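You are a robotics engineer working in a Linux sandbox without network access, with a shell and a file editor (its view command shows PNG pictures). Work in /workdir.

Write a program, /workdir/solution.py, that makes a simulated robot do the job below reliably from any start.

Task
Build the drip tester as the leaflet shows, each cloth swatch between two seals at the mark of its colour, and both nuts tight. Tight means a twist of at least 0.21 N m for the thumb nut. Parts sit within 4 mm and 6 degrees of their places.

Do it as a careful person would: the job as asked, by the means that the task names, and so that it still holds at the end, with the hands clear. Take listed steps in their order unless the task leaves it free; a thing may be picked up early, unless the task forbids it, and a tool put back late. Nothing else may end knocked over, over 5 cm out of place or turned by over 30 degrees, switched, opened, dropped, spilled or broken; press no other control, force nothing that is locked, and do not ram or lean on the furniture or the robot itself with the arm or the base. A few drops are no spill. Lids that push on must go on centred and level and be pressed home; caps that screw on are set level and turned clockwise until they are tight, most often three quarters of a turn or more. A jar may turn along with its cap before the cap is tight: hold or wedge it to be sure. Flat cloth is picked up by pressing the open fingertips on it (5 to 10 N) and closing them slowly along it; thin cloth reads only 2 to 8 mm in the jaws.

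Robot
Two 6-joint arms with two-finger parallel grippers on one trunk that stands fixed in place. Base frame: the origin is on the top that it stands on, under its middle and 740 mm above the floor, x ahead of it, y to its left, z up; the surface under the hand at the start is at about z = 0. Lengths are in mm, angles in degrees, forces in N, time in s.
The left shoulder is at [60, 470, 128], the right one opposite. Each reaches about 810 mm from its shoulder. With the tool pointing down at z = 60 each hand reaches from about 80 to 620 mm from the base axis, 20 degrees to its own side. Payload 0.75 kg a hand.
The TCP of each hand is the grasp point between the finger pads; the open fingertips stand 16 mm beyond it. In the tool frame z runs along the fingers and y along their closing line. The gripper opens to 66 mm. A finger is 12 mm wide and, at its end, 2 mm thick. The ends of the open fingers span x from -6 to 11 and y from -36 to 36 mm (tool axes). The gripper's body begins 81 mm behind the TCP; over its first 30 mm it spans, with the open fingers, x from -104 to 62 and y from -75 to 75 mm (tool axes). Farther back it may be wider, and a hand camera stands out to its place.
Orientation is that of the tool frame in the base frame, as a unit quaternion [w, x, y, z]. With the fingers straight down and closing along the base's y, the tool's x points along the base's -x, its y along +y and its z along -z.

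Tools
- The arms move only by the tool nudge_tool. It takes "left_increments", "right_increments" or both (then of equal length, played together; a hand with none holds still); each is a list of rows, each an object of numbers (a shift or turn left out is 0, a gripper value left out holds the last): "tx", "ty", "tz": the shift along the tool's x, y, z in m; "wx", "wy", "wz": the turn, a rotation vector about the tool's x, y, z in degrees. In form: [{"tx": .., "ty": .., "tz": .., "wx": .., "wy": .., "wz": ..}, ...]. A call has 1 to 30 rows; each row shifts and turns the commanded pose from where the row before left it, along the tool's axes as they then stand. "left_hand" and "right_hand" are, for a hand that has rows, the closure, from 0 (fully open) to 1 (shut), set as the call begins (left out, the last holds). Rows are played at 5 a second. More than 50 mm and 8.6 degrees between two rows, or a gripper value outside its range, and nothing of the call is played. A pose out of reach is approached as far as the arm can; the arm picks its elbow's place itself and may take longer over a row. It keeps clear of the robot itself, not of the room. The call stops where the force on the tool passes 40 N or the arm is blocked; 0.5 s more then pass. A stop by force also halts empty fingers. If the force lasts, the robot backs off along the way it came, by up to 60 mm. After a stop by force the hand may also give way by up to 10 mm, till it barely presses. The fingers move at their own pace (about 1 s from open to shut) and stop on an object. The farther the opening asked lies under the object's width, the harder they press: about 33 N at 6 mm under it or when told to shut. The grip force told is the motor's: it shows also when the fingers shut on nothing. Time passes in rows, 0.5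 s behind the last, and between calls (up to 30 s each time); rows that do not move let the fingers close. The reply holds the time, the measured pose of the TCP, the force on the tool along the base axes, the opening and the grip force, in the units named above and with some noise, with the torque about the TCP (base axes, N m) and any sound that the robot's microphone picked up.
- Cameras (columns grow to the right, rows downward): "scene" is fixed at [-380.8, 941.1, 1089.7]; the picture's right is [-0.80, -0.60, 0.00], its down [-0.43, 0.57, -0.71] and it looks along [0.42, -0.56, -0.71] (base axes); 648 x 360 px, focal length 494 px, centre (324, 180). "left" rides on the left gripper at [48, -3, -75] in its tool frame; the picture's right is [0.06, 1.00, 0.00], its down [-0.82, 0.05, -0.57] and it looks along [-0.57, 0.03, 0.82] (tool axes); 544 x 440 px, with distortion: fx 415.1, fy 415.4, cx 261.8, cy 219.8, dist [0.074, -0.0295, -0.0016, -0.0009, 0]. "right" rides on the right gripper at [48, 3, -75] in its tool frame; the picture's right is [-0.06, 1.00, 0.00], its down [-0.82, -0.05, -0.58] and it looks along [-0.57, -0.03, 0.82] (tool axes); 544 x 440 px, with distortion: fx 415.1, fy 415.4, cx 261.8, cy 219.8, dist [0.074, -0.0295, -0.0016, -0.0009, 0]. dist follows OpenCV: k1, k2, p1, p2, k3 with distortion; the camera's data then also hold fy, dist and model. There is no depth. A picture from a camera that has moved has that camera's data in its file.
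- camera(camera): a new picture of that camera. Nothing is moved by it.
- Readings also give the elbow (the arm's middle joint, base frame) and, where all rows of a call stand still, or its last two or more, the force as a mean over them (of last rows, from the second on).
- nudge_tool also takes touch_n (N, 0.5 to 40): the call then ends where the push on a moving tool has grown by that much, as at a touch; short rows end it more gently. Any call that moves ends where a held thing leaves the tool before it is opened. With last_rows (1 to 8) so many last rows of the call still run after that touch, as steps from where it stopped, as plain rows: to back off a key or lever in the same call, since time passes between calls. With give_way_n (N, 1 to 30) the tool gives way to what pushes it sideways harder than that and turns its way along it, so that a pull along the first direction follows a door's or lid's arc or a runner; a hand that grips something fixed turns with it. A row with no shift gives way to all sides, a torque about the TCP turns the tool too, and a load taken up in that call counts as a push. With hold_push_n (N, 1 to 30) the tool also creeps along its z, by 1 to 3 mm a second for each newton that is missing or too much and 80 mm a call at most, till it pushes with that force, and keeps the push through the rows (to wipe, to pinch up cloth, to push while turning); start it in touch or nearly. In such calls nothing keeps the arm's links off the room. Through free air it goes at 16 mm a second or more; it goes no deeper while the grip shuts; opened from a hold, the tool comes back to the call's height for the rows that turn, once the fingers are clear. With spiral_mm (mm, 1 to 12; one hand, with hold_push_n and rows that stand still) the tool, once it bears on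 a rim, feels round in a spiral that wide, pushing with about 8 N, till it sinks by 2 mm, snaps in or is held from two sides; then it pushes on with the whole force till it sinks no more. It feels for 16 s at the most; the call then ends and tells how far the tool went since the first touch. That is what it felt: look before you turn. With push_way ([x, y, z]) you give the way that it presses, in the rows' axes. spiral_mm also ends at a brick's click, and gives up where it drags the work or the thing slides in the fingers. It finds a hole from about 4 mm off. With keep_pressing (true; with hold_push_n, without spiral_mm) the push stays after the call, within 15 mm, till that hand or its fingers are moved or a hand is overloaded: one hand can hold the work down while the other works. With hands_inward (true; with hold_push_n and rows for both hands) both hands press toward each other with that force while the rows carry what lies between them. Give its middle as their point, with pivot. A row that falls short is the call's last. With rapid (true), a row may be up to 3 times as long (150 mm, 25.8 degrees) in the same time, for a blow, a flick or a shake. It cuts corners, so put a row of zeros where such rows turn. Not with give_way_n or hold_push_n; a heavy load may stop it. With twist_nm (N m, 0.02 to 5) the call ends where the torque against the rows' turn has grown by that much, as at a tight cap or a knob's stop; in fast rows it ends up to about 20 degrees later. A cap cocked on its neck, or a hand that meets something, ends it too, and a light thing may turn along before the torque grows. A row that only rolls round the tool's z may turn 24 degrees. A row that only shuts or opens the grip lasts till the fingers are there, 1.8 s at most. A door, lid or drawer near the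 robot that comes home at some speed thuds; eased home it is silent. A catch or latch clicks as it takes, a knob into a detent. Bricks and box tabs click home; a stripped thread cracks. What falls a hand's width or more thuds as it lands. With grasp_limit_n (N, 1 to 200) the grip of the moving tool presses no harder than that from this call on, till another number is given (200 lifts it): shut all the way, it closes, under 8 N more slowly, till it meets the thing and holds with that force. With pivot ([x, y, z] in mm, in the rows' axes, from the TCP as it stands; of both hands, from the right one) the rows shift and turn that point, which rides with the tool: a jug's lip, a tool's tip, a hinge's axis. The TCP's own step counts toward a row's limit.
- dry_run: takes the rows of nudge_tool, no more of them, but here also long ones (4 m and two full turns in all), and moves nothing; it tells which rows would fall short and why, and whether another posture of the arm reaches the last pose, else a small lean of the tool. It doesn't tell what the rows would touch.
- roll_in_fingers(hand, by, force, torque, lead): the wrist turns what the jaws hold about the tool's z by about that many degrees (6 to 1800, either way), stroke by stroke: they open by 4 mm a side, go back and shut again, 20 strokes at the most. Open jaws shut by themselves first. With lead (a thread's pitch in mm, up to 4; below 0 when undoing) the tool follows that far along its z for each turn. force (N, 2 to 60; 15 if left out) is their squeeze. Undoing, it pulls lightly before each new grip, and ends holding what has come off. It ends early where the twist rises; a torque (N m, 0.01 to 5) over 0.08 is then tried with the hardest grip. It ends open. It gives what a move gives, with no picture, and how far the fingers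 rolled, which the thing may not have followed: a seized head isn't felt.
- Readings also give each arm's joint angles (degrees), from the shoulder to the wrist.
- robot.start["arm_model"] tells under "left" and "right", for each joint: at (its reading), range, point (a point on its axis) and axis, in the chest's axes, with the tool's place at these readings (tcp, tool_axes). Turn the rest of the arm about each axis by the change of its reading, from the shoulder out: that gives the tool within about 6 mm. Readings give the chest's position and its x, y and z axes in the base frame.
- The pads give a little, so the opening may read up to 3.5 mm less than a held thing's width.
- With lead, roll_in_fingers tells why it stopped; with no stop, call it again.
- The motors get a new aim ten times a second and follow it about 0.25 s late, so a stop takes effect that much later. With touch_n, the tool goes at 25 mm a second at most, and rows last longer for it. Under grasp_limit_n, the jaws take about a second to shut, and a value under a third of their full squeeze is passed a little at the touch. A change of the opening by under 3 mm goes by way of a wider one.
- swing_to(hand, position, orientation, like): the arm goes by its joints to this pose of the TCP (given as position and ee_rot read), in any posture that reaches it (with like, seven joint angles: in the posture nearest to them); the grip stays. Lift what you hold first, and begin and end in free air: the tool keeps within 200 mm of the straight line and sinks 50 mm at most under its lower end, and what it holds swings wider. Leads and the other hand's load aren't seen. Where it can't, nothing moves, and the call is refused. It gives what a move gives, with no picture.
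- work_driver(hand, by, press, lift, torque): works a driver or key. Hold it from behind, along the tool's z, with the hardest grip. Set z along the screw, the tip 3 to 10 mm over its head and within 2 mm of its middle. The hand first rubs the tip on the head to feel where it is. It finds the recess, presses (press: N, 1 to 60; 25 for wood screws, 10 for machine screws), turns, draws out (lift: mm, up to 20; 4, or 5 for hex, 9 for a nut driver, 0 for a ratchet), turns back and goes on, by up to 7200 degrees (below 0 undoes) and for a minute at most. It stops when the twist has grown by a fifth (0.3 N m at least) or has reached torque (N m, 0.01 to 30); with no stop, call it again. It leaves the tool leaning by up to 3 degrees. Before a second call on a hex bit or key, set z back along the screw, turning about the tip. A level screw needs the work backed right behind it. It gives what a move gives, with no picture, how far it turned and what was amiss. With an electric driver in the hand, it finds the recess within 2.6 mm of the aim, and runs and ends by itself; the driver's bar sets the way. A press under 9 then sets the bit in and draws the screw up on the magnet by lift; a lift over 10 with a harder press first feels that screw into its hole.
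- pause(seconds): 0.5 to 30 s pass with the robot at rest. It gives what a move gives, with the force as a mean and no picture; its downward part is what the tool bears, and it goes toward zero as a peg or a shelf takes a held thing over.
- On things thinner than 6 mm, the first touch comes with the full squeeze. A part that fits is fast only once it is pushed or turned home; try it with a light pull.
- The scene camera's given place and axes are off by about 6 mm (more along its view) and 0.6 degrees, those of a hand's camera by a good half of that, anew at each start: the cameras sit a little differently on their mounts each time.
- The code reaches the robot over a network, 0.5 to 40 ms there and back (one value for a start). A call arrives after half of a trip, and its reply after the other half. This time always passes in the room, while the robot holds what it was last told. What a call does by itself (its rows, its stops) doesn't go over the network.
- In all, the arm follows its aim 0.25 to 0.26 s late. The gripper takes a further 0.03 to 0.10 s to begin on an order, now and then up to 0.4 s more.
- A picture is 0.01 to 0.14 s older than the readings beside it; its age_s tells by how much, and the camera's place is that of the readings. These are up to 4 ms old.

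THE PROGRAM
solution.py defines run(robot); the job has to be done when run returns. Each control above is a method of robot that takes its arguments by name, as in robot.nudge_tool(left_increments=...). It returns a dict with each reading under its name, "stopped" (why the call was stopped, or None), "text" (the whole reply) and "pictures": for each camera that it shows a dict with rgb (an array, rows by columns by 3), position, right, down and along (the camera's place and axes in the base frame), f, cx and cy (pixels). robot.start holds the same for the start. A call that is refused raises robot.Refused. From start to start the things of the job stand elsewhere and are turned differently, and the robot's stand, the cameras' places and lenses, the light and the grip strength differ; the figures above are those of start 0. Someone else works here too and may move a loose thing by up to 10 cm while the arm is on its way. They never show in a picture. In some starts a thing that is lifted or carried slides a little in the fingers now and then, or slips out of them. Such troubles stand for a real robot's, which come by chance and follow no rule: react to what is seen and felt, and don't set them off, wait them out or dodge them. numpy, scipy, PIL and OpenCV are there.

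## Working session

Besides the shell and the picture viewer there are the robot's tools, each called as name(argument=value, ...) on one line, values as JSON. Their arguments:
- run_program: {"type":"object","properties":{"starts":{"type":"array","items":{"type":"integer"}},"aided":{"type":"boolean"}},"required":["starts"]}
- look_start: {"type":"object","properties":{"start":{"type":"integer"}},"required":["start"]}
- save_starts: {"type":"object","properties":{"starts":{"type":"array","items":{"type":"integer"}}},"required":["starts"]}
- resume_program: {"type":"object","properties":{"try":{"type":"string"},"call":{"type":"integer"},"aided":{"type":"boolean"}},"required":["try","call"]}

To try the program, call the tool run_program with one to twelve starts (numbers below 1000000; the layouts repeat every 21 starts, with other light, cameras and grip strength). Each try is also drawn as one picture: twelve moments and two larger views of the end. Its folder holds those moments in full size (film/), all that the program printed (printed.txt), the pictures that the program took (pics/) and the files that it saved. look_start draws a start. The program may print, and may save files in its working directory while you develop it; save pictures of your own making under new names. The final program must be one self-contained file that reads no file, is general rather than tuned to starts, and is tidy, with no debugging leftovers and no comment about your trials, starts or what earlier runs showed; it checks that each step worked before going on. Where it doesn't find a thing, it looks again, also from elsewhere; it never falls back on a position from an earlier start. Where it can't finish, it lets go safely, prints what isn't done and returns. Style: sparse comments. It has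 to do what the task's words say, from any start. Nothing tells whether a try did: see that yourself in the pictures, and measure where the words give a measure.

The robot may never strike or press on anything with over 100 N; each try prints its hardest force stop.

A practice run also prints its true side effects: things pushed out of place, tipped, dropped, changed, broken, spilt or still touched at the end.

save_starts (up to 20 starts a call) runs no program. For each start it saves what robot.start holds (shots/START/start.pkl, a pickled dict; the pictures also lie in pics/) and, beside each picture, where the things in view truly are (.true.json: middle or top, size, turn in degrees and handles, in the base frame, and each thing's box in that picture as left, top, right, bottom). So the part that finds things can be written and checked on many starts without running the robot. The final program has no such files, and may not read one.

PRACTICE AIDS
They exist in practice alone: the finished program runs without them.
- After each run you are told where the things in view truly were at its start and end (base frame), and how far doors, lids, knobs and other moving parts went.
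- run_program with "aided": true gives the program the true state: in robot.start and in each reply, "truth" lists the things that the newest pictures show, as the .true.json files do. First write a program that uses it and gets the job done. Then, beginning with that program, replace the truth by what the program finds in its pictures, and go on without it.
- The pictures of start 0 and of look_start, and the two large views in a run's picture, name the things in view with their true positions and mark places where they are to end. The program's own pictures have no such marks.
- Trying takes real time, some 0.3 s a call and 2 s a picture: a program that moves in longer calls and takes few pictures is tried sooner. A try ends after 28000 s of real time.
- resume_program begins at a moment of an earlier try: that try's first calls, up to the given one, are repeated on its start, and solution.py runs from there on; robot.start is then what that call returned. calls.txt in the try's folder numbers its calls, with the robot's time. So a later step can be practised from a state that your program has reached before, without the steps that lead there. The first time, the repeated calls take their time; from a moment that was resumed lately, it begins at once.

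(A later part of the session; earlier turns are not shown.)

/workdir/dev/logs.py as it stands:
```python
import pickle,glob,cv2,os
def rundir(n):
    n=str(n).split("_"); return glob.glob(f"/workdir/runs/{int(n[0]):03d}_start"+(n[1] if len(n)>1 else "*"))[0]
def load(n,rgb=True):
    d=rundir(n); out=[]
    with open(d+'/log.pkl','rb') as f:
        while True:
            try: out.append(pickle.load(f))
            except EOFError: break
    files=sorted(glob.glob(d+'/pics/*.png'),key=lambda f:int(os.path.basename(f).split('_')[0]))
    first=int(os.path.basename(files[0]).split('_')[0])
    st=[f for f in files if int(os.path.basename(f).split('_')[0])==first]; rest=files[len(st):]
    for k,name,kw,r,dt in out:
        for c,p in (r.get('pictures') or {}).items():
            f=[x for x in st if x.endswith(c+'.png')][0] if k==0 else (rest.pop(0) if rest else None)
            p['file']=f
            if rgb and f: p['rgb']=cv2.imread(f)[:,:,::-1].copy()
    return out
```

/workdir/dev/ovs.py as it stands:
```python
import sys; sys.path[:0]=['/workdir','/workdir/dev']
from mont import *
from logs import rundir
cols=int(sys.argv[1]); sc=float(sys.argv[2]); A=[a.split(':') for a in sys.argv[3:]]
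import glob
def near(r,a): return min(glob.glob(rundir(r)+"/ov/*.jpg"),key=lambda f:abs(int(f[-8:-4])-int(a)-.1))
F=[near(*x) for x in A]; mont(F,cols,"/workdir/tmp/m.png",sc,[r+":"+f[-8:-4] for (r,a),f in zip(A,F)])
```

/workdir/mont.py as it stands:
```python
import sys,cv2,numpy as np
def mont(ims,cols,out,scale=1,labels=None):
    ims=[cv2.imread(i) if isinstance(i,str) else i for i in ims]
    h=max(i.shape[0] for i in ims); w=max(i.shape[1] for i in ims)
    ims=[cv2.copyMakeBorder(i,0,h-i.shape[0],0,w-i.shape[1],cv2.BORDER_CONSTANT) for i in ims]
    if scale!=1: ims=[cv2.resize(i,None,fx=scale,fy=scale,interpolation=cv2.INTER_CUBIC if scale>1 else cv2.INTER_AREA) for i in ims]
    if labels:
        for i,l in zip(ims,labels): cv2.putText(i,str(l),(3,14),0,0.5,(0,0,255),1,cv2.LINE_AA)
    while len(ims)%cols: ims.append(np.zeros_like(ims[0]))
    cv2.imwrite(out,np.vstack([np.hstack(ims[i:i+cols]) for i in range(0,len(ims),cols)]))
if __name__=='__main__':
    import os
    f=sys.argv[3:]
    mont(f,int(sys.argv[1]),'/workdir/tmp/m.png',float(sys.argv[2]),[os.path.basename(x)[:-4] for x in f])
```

View /workdir/tmp/m.png

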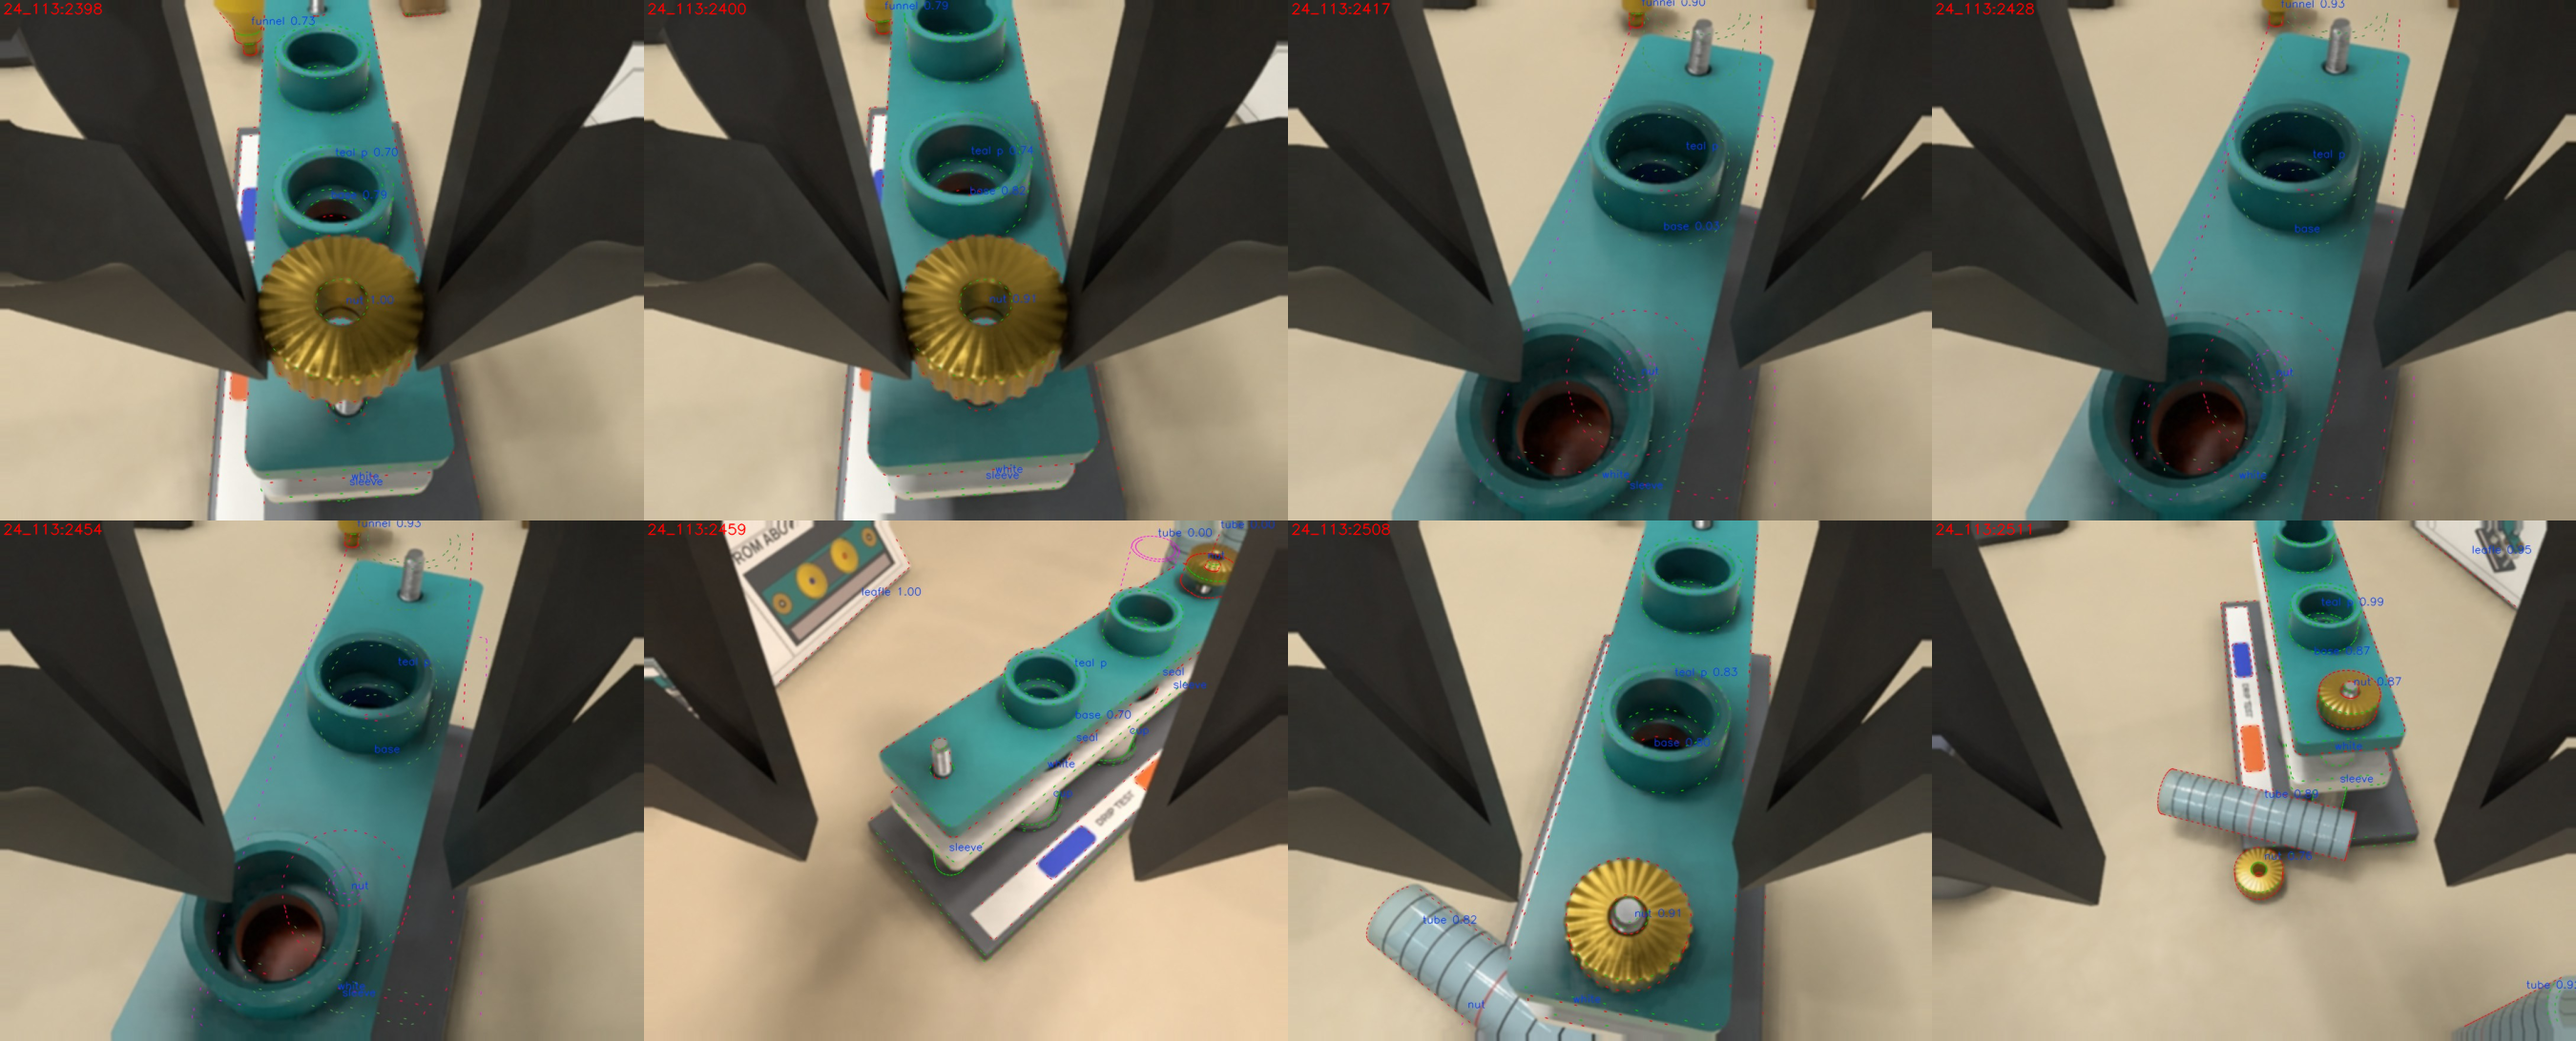

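```bash
cd /workdir && awk '$1>=2459 && $1<=2512' runs/024_start113/trace.txt | cut -c1-150 | grep -v "jaws" | head -30; grep -h "stroke" runs/024_start10[2-8]/trace.txt | cut -c1-90 | awk '{print $3,$4,$5,$6,$7,$8,$9}' | head -30
```

```text
2459   FOUND base [(array([255.,  31.,   0.]), 'tip 0', '0.70', 0)]
2459   look base:0.70 tube:0.00? tube:0.00  B [254.6  31.2]
2459  screw_down
2465   r to [228.9 -72.2 129.9] miss [ 4.3 -2.6 -4.9 -0.5  0.1 -0.2] F [-2. -4.  8.]
2466   r to [228.9 -72.2 129.9] miss [ 4.5 -2.8 -4.7 -0.5  0.1 -0.2] F [-3. -2. 16.]
2467   r to [228.9 -72.2 129.9] miss [ 4.5 -3.  -4.6 -0.6  0.1 -0.2] F [-4. -1. 18.]
2468   stroke False 162.24565590209932 28.2 [-3.48 -0.3  21.89]
2470   r to [228.9 -72.2 129.9] miss [-4.2  1.6  4.3 -0.2  0.   0.8] F [4. 5. 3.]
2471   r to [228.9 -72.2 129.9] miss [ 1.4  1.9  3.9  0.5 -0.1 -0. ] F [-1. -1. -1.]
2472   r to [228.9 -72.2 129.9] miss [-1.8  0.9  0.2  0.3  0.1  0.3] F [-1. -1. -1.]
2473   stroke False 161.8626409362687 28.2 [ 4.12  1.06 21.69]
2475   r to [228.9 -72.2 129.9] miss [-0.1  1.3  4.3  0.2  0.1 -0.1] F [2. 2. 2.]
2476   r to [228.9 -72.2 129.9] miss [ 0.3 -0.8 -0.4  0.1 -0.1 -0. ] F [ 0. -1. -1.]
2477   stroke False 162.18338886864487 28.5 [-0.6   0.6  21.52]
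2479   r to [228.9 -72.2 129.9] miss [-1.3  2.2  3.8  0.4  0.1  0. ] F [1. 2. 1.]
2480   r to [228.9 -72.2 129.9] miss [ 1.9 -0.   0.7  0.3 -0.1  0.1] F [ 0. -1. -0.]
2481   r to [228.9 -72.2 129.9] miss [-0.6  0.6  0.8 -0.  -0.1  0.5] F [0. 2. 0.]
2482   stroke False 161.89591611980285 28.7 [-0.39  0.96 20.01]
2484   r to [228.9 -72.2 129.9] miss [-0.2  1.   0.1  0.1 -0.2 -0.4] F [-0. -1. -0.]
2485   stroke False 161.85485559520208 29.0 [ 0.51  0.76 21.67]
2487   stroke False 162.15076157969318 29.0 [-1.51  0.52 22.46]
2489   r to [228.9 -72.2 129.9] miss [-1.9  0.2  0.9 -0.2  0.1 -0.2] F [1. 2. 1.]
2490   r to [228.9 -72.2 129.9] miss [-0.   0.2  0.1  0.  -0.1 -0.2] F [-0. -0. -1.]
2491   stroke False 162.23896287427644 28.7 [ 0.18  0.82 21.9 ]
2493   r to [228.9 -72.2 129.9] miss [-0.8 -0.   1.1 -0.1 -0.  -0.1] F [1. 2. 1.]
2494   stroke True -24.052604496194263 28.2 [-1.3   0.24 20.21]
2496   r to [229.3 -72.7 148.7] miss [-0.3  0.1  0.4  0.1  0.   0.1] F [ 0. -0. -2.]
2496  park
2497   l to [360. 470. 260.] miss [ 0.8 -3.6 -0.3  0.   0.4  0. ] F [ 0. -1. -2.]
2499   r to [228.5 -69.8 152.4] miss [-0.8 -0.   7.   0.9 -0.4  0.5] F [-2. -3.  1.]
False 163.128793269689 29.0 [ 0.19 -0.15 21.13]
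False 162.34245012740726 29.1 [-1.29 0.17 20.73] 
False 162.87062412756157 28.4 [-1.12 0.03 23.28] 
False 162.405411465944 28.5 [-0.14 -0.16 19.43] 
False 162.8497991890407 28.6 [-0.18 0.03 21.76] 
False 162.47498246881804 29.3 [ 0.74 0.18 19.12]
True 84.48215722917568 28.6 [-2.2 -0.16 22.52] 
False 161.92614221018022 28.4 [-0.46 -0.36 21.19] 
False 162.0466281337013 28.7 [ 0.88 -0.23 19.7
False 162.06648500211006 29.1 [ 1.44 -0.13 20.8
False 162.12974878029576 28.6 [-0.94 -0.06 20.1 ]
False 162.1711118261666 28.8 [ 1. -0.27 19.7
False 161.86033354351412 28.2 [ 0.52 -0.2 20.37]
True 61.340042741381104 28.0 [-5.06 0.25 20.44] 
False 162.09531273039605 26.8 [ 0.73 -0.15 17.17]
False 162.2283807014825 28.9 [-1.22 -0.01 19.18] 
False 162.31273517349618 28.7 [-0.15 -0.35 20.08] 
False 162.32273683686034 29.1 [-0.86 -0.23 20.42] 
False 162.6724279633448 28.0 [ 0.06 -0.12 19.79]
False 162.06999050967593 28.1 [-0.17 -0.21 20.72] 
True 68.8605804567054 28.7 [-3.24 -0.96 20.37] 
False -161.75571228219053 28.0 [-0.04 -1.65 20.66] 
False -161.61825301302167 28.4 [ 0.91 -1.4 20.45]
False -161.92174050259095 28.6 [-0.41 -1.72 19.32] 
False -162.045755572345 29.0 [ 0.21 -1.7 21.06]
False -161.92265863182283 28.6 [ 0.44 -1.73 20.96]
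False -161.7045981925764 28.2 [ 0.57 -1.83 20.86]
True -67.5509486620325 28.7 [ 0.37 -0.92 21.45]
False 161.79580754606408 28.1 [-0.28 0.51 18.9 ]
False 161.79055826967556 28.3 [-0.44 0.44 23.45] 
```

```bash
cd /workdir && awk '$1>=535 && $1<=575' runs/024_start107/trace.txt | cut -c1-170 | head -60; echo; awk '$1>=160 && $1<=190' runs/024_start106/trace.txt | cut -c1-170 | head -45
```

```text
 535   r to [ 303.2 -112.5  129.9] miss [ 0.7  0.7  2.4  0.2 -0.3  0. ] F [1. 3. 0.]
 536   r to [ 303.2 -112.5  129.9] miss [-0.4  0.7 -2.   0.   0.2 -0.2] F [-0. -0. -1.]
 537   stroke False 162.37786604477918 29.0 [-1.14  2.63 27.2 ]
 539   r to [ 303.2 -112.5  129.9] miss [ 0.3 -0.1 -1.  -0.2  0.3 -0.2] F [-1. -1.  0.]
 540   stroke False 162.32289324800448 27.4 [ 0.77  3.16 18.67]
 542   r to [ 303.2 -112.5  129.9] miss [-1.6  2.5  2.4  0.3 -0.1  0.5] F [  1.  -0. -13.]
 543   r to [ 303.2 -112.5  129.9] miss [-1.5  2.4  2.4  0.3 -0.1  0.2] F [  1.  -1. -14.]
 544   r to [ 303.2 -112.5  129.9] miss [-1.5  2.4  2.3  0.3 -0.1  0.2] F [  1.  -1. -15.]
 545   stroke False 162.199011895416 26.9 [ 2.29  4.18 18.52]
 547   r to [ 303.2 -112.5  129.9] miss [ 0.1 -1.5 -2.7 -0.5 -0.1 -0.3] F [-1.  1.  2.]
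 548   r to [ 303.2 -112.5  129.9] miss [ 0.2 -1.3 -0.8 -0.3 -0.1 -0.2] F [-2.  2.  1.]
 549   stroke True -82.69756477554651 24.5 [-3.05 -6.71 20.65]
 550   jaws 42 -> 41.2 
 551   r to [ 301.5 -120.   149.1] miss [ 0.4 -0.2 -0.7 -0.1 -0.  -0.2] F [ 0.  0. -2.]
 553   r to [ 303.4 -110.   152.4] miss [ 0.8 -2.  -2.1 -0.4  0.3 -0.7] F [-1. -2.  1.]
 554   look base:0.07?  B [299.8  -6. ]
 555   r to [ 303.6 -110.   141.4] miss [ 2.2  0.3 -5.9 -0.4  0.  -0.3] F [-1. -1. 13.]
 556   r to [ 303.6 -110.   141.4] miss [ 2.1  0.4 -5.8 -0.5 -0.1 -0.1] F [-3. -2. 18.]
 557   r to [ 303.6 -110.   141.4] miss [ 2.   0.4 -5.8 -0.3 -0.1 -0.1] F [-4. -6. 19.]
 558   r to [ 303.6 -110.   141.4] miss [ 1.9  0.4 -5.8 -0.3 -0.2 -0.1] F [-5. -6. 21.]
 559 TROUBLE the right arm was stopped: stopped in row 5 (right hand): the force on the tool passed its limit at 44 N (the readings are from after the stop); the commande
 559 PRINT Trying again: the right arm was stopped: stopped in row 5 (right hand): the force on the tool passed its limit at 44 N (the readings are from after the stop); 
 559  recover
 560   jaws 52.4 -> 52.3 
 560  examine
 562   r to [252.7 -97.2 220. ] miss [ 0.  -1.   5.7  0.6 -0.3 -0.6] F [ 1. -0. -2.]
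 563   look   B [299.9  -6. ]
 563  examine
 564   r to [330.3 -89.6 220. ] miss [-3.   0.1  6.6  0.7 -0.5  0.4] F [-2. -3. -1.]
 565   look   B [299.9  -6. ]
 565  examine
 567   r to [220.1 -24.6 220. ] miss [ 5.  -4.6  6.   0.7 -0.5 -0.8] F [-1. -3. -2.]
 568   look   B [299.9  -6. ]
 568  examine
 569   r to [ 208.6 -175.6  220. ] miss [ 0.5  0.3  4.1  0.7 -0.3 -0.1] F [0. 2. 0.]
 570   FOUND base [(array([294.,  -8.,   0.]), 'tip 0', '0.74', 0)]
 570   look base:0.74  B [293.5  -7.9]
 570  screw_down
 571   jaws 42 -> 41.9 
 574   r to [ 291.9 -114.5  129.9] miss [ 1.6  0.5  3.1  0.3 -0.   0.2] F [-2. -4.  4.]
 575   r to [ 291.9 -114.5  129.9] miss [-0.8 -1.2 -1.2 -0.   0.1  0.2] F [ 0.  0. -2.]

 160   l to [408.6 233.2  78.6] miss [-2.7 -1.9 -0.4 -0.   0.2 -0. ] F [0. 0. 1.]
 161   look base:1.00 whit:0.96  B [279.3  91.7]
 162   l to [408.5 229.3  57. ] miss [ 0.1  0.4 -0.1  0.1 -0.   0. ] F [-0.  0.  0.]
 163   look base:1.00 whit:0.95  B [279.3  91.7]
 164   l to [408.5 228.2  51.1] miss [ 1.1  0.4 -0.1 -0.2  0.1  0. ] F [ 1. -1.  1.]
 165   l to [408.4 222.5  18.7] miss [ 0.2 -0.4 -0.6 -0.2  0.2  0.1] F [1. 0. 1.]
 166   jaws 0 -> 55.3 
 167   l to [407.1 222.8  43.1] miss [-0.2  0.2  3.  -0.3 -0.5  0.1] F [-0.  0. -4.]
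 167  place
 168   l to [279.3  91.9 171.3] miss [ 0.7  0.1  0.7 -0.1 -0.1  0.3] F [ 2. -2. -2.]
 169   look whit:0.91 held [ 0.3   0.03 -1.24 -0.47 -0.05  0.04] B [279.2  91.7]
 170   l to [279.2  91.4 170.1] miss [ 1.   0.1  0.8 -0.2 -0.1  0.2] F [-1.  3. -3.]
 170  peek
 171   l to [360.5 204.1 175.1] miss [-0.  -1.8 -0.6 -0.3  0.1  0.2] F [ 2. -2. -1.]
 172   look base:0.97 whit:0.93 slee:1.00 slee:0.87 held [ 0.36  0.04 -1.35 -0.48 -0.01  0.03] B [279.3  91.6]
 173   l to [279.3  91.2 170. ] miss [ 2.1 -3.3  0.8 -0.  -0.1  0.3] F [-2.  2. -2.]
 174   l to [279.3  91.2 156. ] miss [-0.1 -0.5  1.6 -0.3 -0.   0.1] F [-1.  1. -2.]
 175   look whit:0.91 held [ 0.46  0.03 -1.38 -0.49 -0.01  0.05] B [279.3  91.6]
 176   l to [279.3  91.1 149. ] miss [ 0.4  0.2  1.  -0.  -0.1 -0.1] F [-0.  0. -1.]
 176   homed [ 0.37  0.23  1.02 -0.02 -0.1  -0.06]
 177   l to [279.3  91.1 137. ] miss [-0.3  0.5 -1.7 -0.1  0.3  0. ] F [-0.  1.  0.]
 177   rise [ 0.41  0.38 57.28] 55.6
 178 TROUBLE the left arm was stopped: stopped in row 9 (left hand): the force on the tool passed its limit at 44 N (the readings are from after the stop); the commanded 
 178 PRINT Trying again: the left arm was stopped: stopped in row 9 (left hand): the force on the tool passed its limit at 44 N (the readings are from after the stop); th
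 178  recover
 179   l to [279.2  92.2 144.9] miss [ 0.1 -0.3 -7.6  0.2  0.3 -0.1] F [ 0.  1. -2.]
 179  put_down
 179  place
 181   l to [279.3  91.1 170. ] miss [-0.3  0.1 -1.8  0.2  0.2 -0.2] F [-1.  3. -2.]
 182   look whit:0.94 held [ 0.36  0.02 -1.52 -0.47  2.52  0.07] B [279.3  91.6]
 183   l to [279.3  91.6 169.9] miss [ 0.   1.  -2.2 -0.2  0.1  0.2] F [ 2. -3. -2.]
 183  peek
 184   l to [360.5 204.3 174.9] miss [ 0.8 -2.6 -0.  -0.  -0.1 -0.2] F [ 2. -2. -2.]
 185   look base:0.97 whit:0.93 slee:1.00 slee:0.83 held [ 0.33  0.03 -1.59 -0.47  2.58  0.07] B [279.3  91.6]
 186   l to [279.3  91.6 169.8] miss [ 0.2  0.1 -0.2  0.   0.1  0.2] F [-1.  2. -2.]
 187   l to [279.3  91.6 155.8] miss [-0.3 -0.1  1.1 -0.4  0.1  0.3] F [-0. -0. -0.]
 188   look whit:0.95 held [ 0.39  0.03 -1.63 -0.44  2.63  0.06] B [279.3  91.6]
 189   l to [279.3  91.5 148.8] miss [-1.4 -0.5 -1.5 -0.2  0.2  0.1] F [ 2. -2. -1.]
 190   l to [279.3  91.5 148.8] miss [-0.4 -0.7 -0.9 -0.   0.1 -0. ] F [ 2. -2. -2.]
 190   homed [-0.39 -0.75 -0.85 -0.03  0.15 -0.05]
```

```bash
cd /workdir && awk '$1>=512 && $1<=537' runs/024_start107/trace.txt | cut -c1-150 | head -40; awk '$1>=571 && $1<=600' runs/024_start107/trace.txt | cut -c1-150 | head -40; cd dev; python ovs.py 4 0.5 24_107:524 24_107:526 24_107:554 24_107:563 24_106:172 24_106:175 24_106:182 24_106:188
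```

```text
 512   r to [299.7  -6.  112.9] miss [-1.  -0.1 -4.4 -0.2  0.1  0. ] F [-1. -3. 10.]
 512   deep [-0.05  0.98  1.45]
 512  release
 514   jaws 62 -> 61.4 
 515   r to [300.9 -16.7 177.5] miss [ 0.5  0.3 -0.7 -0.2  0.1 -0.2] F [-0.  0. -1.]
 516   look base:0.94 teal:0.89  B [299.9  -6. ]
 516   SEATED [-0.3  0.   0.3  0.   0.1 -0. ] 0.8888888888888888
 516 MOVE t=606 real=763 nut [ 319. -301.   -0.] tip 0 right cost 0.0 tilt 0 turn 45  -> base [106.6   0.  108.4]
 516  pick
 517   r to [ 319.4 -301.2   61.5] miss [-0.8 -2.   2.  -0.1 -0.1  0.2] F [-0.  0.  0.]
 518   look nut:0.72  B [299.8  -6.1]
 519   r to [ 319.2 -301.5   39.5] miss [ 1.4 -1.1  0.4  0.  -0.1  0.1] F [-0. -0.  0.]
 520   look nut:0.69  B [299.8  -6.1]
 521   r to [ 319.1 -301.5   33.5] miss [ 0.4  0.1  1.1  0.1 -0.   0.2] F [-1.  0.  2.]
 522   r to [ 319.1 -301.5   19. ] miss [-1.   0.3 -0.1  0.   0.1 -0.2] F [ 0. -0.  0.]
 523   jaws 0 -> 28.6 
 524   r to [ 320.3 -301.8   43.8] miss [-2.3 -0.5 -1.6 -0.3  0.1  0.1] F [-0.  1. -2.]
 524  place
 525   r to [ 302.2 -111.5  171.1] miss [ 4.1 -1.8 -0.2  0.   0.1 -0.1] F [-1. -1. -1.]
 526   look base:0.89 teal:0.88 nut:0.97 held [-0.19  1.09 -0.58 -0.3  -0.9  -0.28] B [299.8  -6. ]
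 527   r to [ 303.2 -112.   156.5] miss [-0.8 -1.4 -1.7 -0.4 -0.1 -0.2] F [ 0.  0. -0.]
 528   look base:0.95 teal:0.88 nut:0.94 held [-0.18  1.12 -0.57 -0.57 -0.9  -0.26] B [299.7  -5.9]
 529   r to [ 303.1 -111.9  149.5] miss [-0.3  0.5 -0.2  0.1 -0.3 -0.1] F [-1. -0.  1.]
 529   homed [-0.21  0.51 -0.19  0.09 -0.27 -0.13]
 530   r to [ 303.1 -111.9  137.5] miss [-0.2  0.4 -0.2 -0.1 -0.1  0.1] F [0. 1. 1.]
 530   rise [ 0.43  0.21 10.77] 10.599999999999994
 530  release
 532   jaws 36 -> 35.8 
 532  screw_down
 533   jaws 42 -> 41.6 
 535   r to [ 303.2 -112.5  129.9] miss [ 0.7  0.7  2.4  0.2 -0.3  0. ] F [1. 3. 0.]
 536   r to [ 303.2 -112.5  129.9] miss [-0.4  0.7 -2.   0.   0.2 -0.2] F [-0. -0. -1.]
 537   stroke False 162.37786604477918 29.0 [-1.14  2.63 27.2 ]
 571   jaws 42 -> 41.9 
 574   r to [ 291.9 -114.5  129.9] miss [ 1.6  0.5  3.1  0.3 -0.   0.2] F [-2. -4.  4.]
 575   r to [ 291.9 -114.5  129.9] miss [-0.8 -1.2 -1.2 -0.   0.1  0.2] F [ 0.  0. -2.]
 576   stroke False 162.1330239580727 29.0 [-2.43  2.08 22.95]
 578   r to [ 291.9 -114.5  129.9] miss [-1.  -0.3  3.2  0.2  0.4 -0.2] F [1. 1. 6.]
 579   r to [ 291.9 -114.5  129.9] miss [-0.8  0.6 -1.  -0.3  0.2 -0.2] F [-1.  1. -1.]
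 580   stroke False 161.99921099476765 28.2 [-0.73  2.18 22.87]
 582   r to [ 291.9 -114.5  129.9] miss [-0.   1.4  3.3  0.3  0.2 -0. ] F [0. 0. 4.]
 583   r to [ 291.9 -114.5  129.9] miss [-0.8  0.3  2.9  0.2 -0.   0.1] F [-2. -1.  0.]
 584   r to [ 291.9 -114.5  129.9] miss [ 1.1 -1.6 -1.6 -0.1  0.1 -0.5] F [ 0.  0. -2.]
 585   stroke False 162.3444984821187 28.2 [-1.43  2.09 23.34]
 587   r to [ 291.9 -114.5  129.9] miss [-1.8  0.5  2.2  0.2  0.1 -0.2] F [-1.  1.  1.]
 588   r to [ 291.9 -114.5  129.9] miss [-0.4  1.4  1.1  0.3 -0.1 -0.2] F [ 2.  2. -1.]
 589   stroke False 161.86010938344313 28.1 [-0.77  1.85 21.09]
 591   r to [ 291.9 -114.5  129.9] miss [-0.5 -0.5  1.9  0.2 -0.  -0.4] F [-1. -2.  0.]
 592   stroke False 161.9481804852512 28.4 [-2.15  2.13 19.18]
 594   r to [ 291.9 -114.5  129.9] miss [ 1.4  0.5 -0.5 -0.  -0.1 -0.4] F [2. 3. 0.]
 595   stroke True -56.98616010629657 29.0 [ 2.09 -0.2  22.38]
 596   jaws 42 -> 41.7 
 597   r to [ 291.2 -112.5  150.7] miss [-0.3 -0.4  1.2  0.   0.2 -0.1] F [ 1. -1. -1.]
 599   r to [ 292.1 -112.   152.4] miss [-0.3 -0.7  0.2  0.1  0.2  0.1] F [-1. -1. -1.]
 600   look base:0.82 teal:0.77 nut:0.92  B [293.4  -8. ]
```

View /workdir/tmp/m.png

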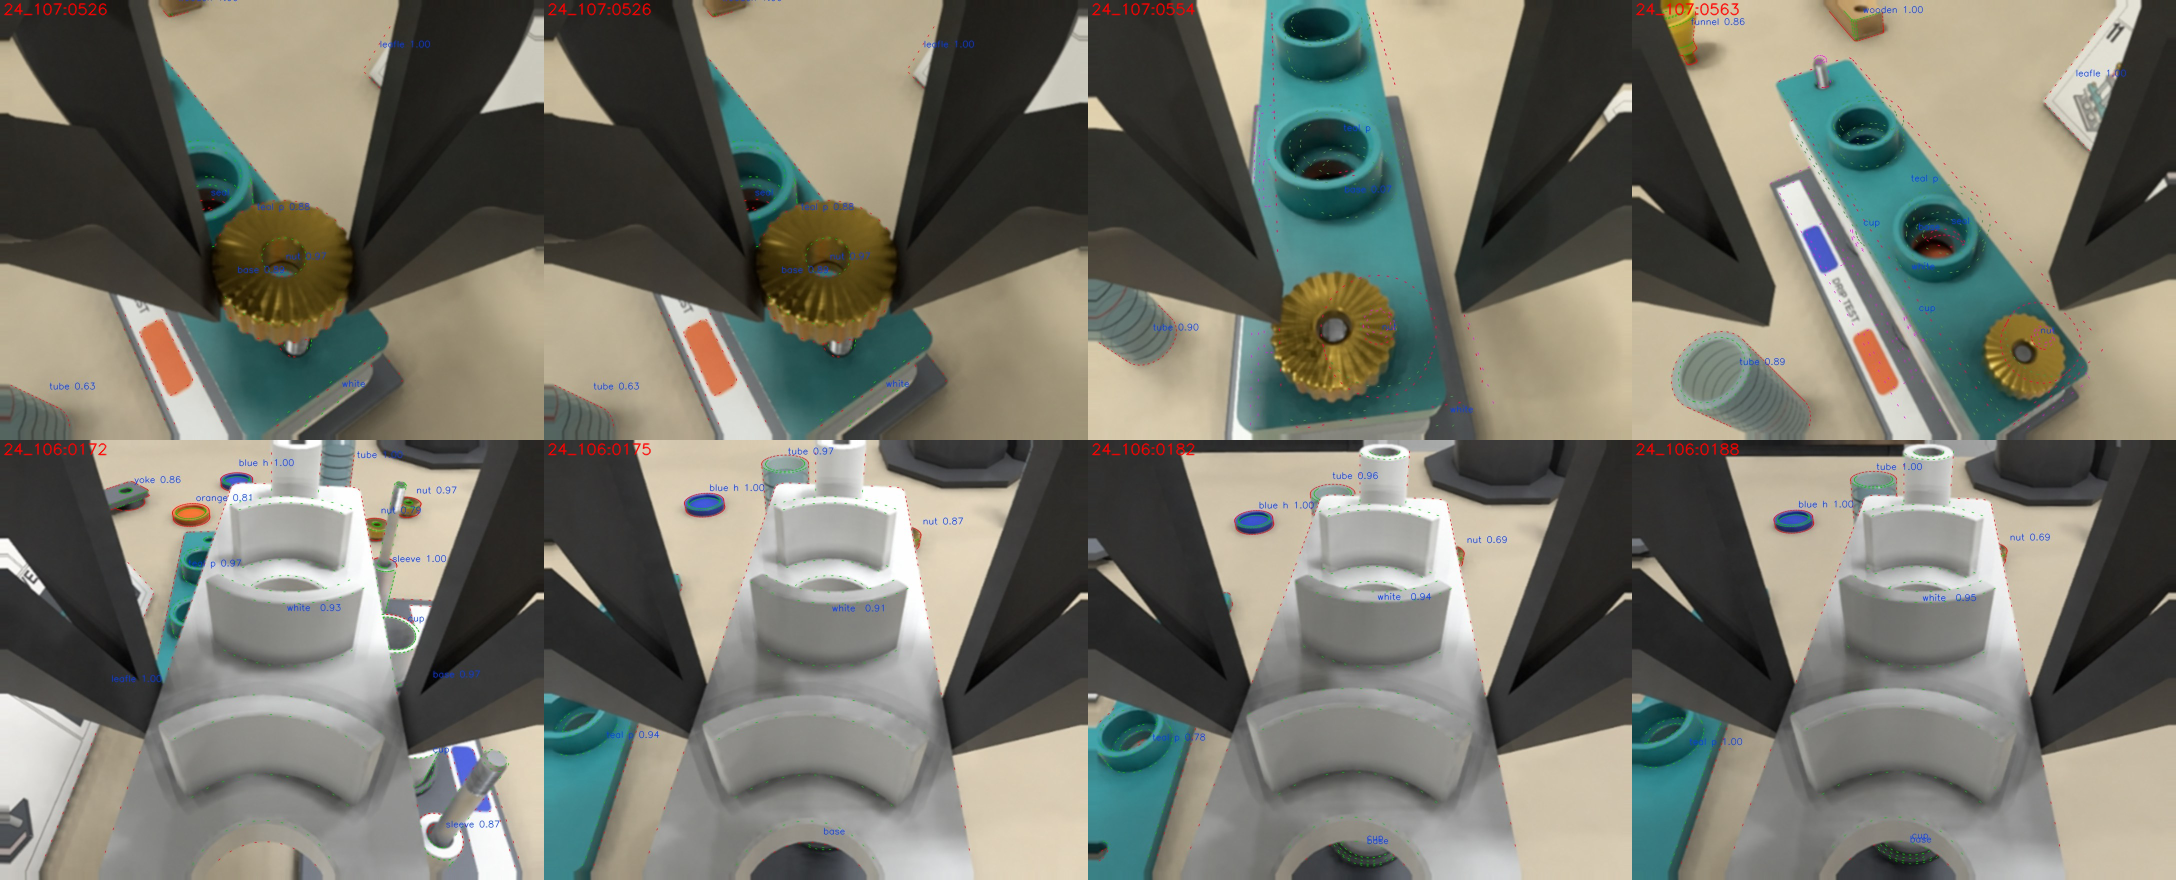

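```bash
cd /workdir && for f in runs/024_start1*/trace.txt; do grep -B7 "TROUBLE the nut slipped" $f | grep -E "jaws 0|TROUBLE|DROP|MOVE| to " | cut -c1-130 | tail -5 | sed "s|^|${f:14:3} |"; done | head -50; echo; grep -h -A14 "MOVE.* nut " runs/02[014]_start*/trace.txt | grep "jaws 0" | awk '{print $5}' | sort -n | uniq -c | tr '\n' ';'
```

```text
104 1954   l to [159.6  -0.7  19. ] miss [ 0.5  0.9 -1.7  0.1  0.2  0. ] F [ 0. -0.  1.]
104 1955   l to [159.6  -0.7  19. ] miss [ 0.6  0.5 -0.4  0.  -0.   0.5] F [-1.  1.  0.]
104 1956   jaws 0 -> 28.4 
104 1957   l to [158.7  -0.5  43.2] miss [-0.1 -1.4  2.1 -0.4 -0.  -0. ] F [ 1. -2. -2.]
104 1958 TROUBLE the nut slipped out of the fingers
105  816   r to [ 262.1 -361.6   30.6] miss [-0.5 -0.5 -0.2 -0.   0.2 -0.3] F [1. 0. 2.]
105  817   r to [ 250.2 -368.5   16.8] miss [-0.9  0.2  1.   0.1  0.1 -0.2] F [0. 2. 2.]
105  818   jaws 0 -> 28.8 
105  819   r to [ 250.4 -369.4   40. ] miss [-0.4  0.  -0.1 -0.   0.3 -0.1] F [ 1. -0. -3.]
105  820 TROUBLE the nut slipped out of the fingers
110  465   jaws 0 -> 28.6 
110  466   r to [ 212.  -482.9   43.2] miss [-1.5 -0.7 -0.1  0.4  0.5 -0. ] F [-1.  0. -2.]
110  469   jaws 0 -> 0.2 
110  469 DROP nut 7 25 [ 337. -286.  172.]
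110  469 TROUBLE the nut slipped out of the fingers
111  531   jaws 0 -> 29.2 
111  532   r to [ 342.5 -352.9   43.6] miss [ 0.6 -0.5 -0.  -0.2  0.  -0.2] F [ 0.  1. -2.]
111  537   jaws 0 -> 0.0 
111  537 DROP nut 3 20 [ 324. -194.  168.]
111  537 TROUBLE the nut slipped out of the fingers
112 1109   l to [139.6  -3.   39.5] miss [-0.5 -0.2 -1.6 -0.3  0.   0.2] F [-1. -0.  1.]
112 1111   l to [139.6  -3.1  33.5] miss [-0.5 -1.3  0.3 -0.1  0.   0.1] F [-0. -1.  1.]
112 1112   l to [139.6  -3.1  19. ] miss [-0.2 -0.4  0.5 -0.3 -0.1  0. ] F [ 0. -0.  0.]
112 1113   jaws 0 -> 28.4 
112 1114 TROUBLE the nut slipped out of the fingers

      7 0.0;      1 0.1;      1 0.2;      1 0.3;      1 27.9;      2 28.0;      7 28.1;     11 28.2;     12 28.3;     10 28.4;      3 28.5;      6 28.6;      7 28.7;      9 28.8;     10 28.9;     11 29.0;      7 29.1;      2 29.2;      3 29.3;
```

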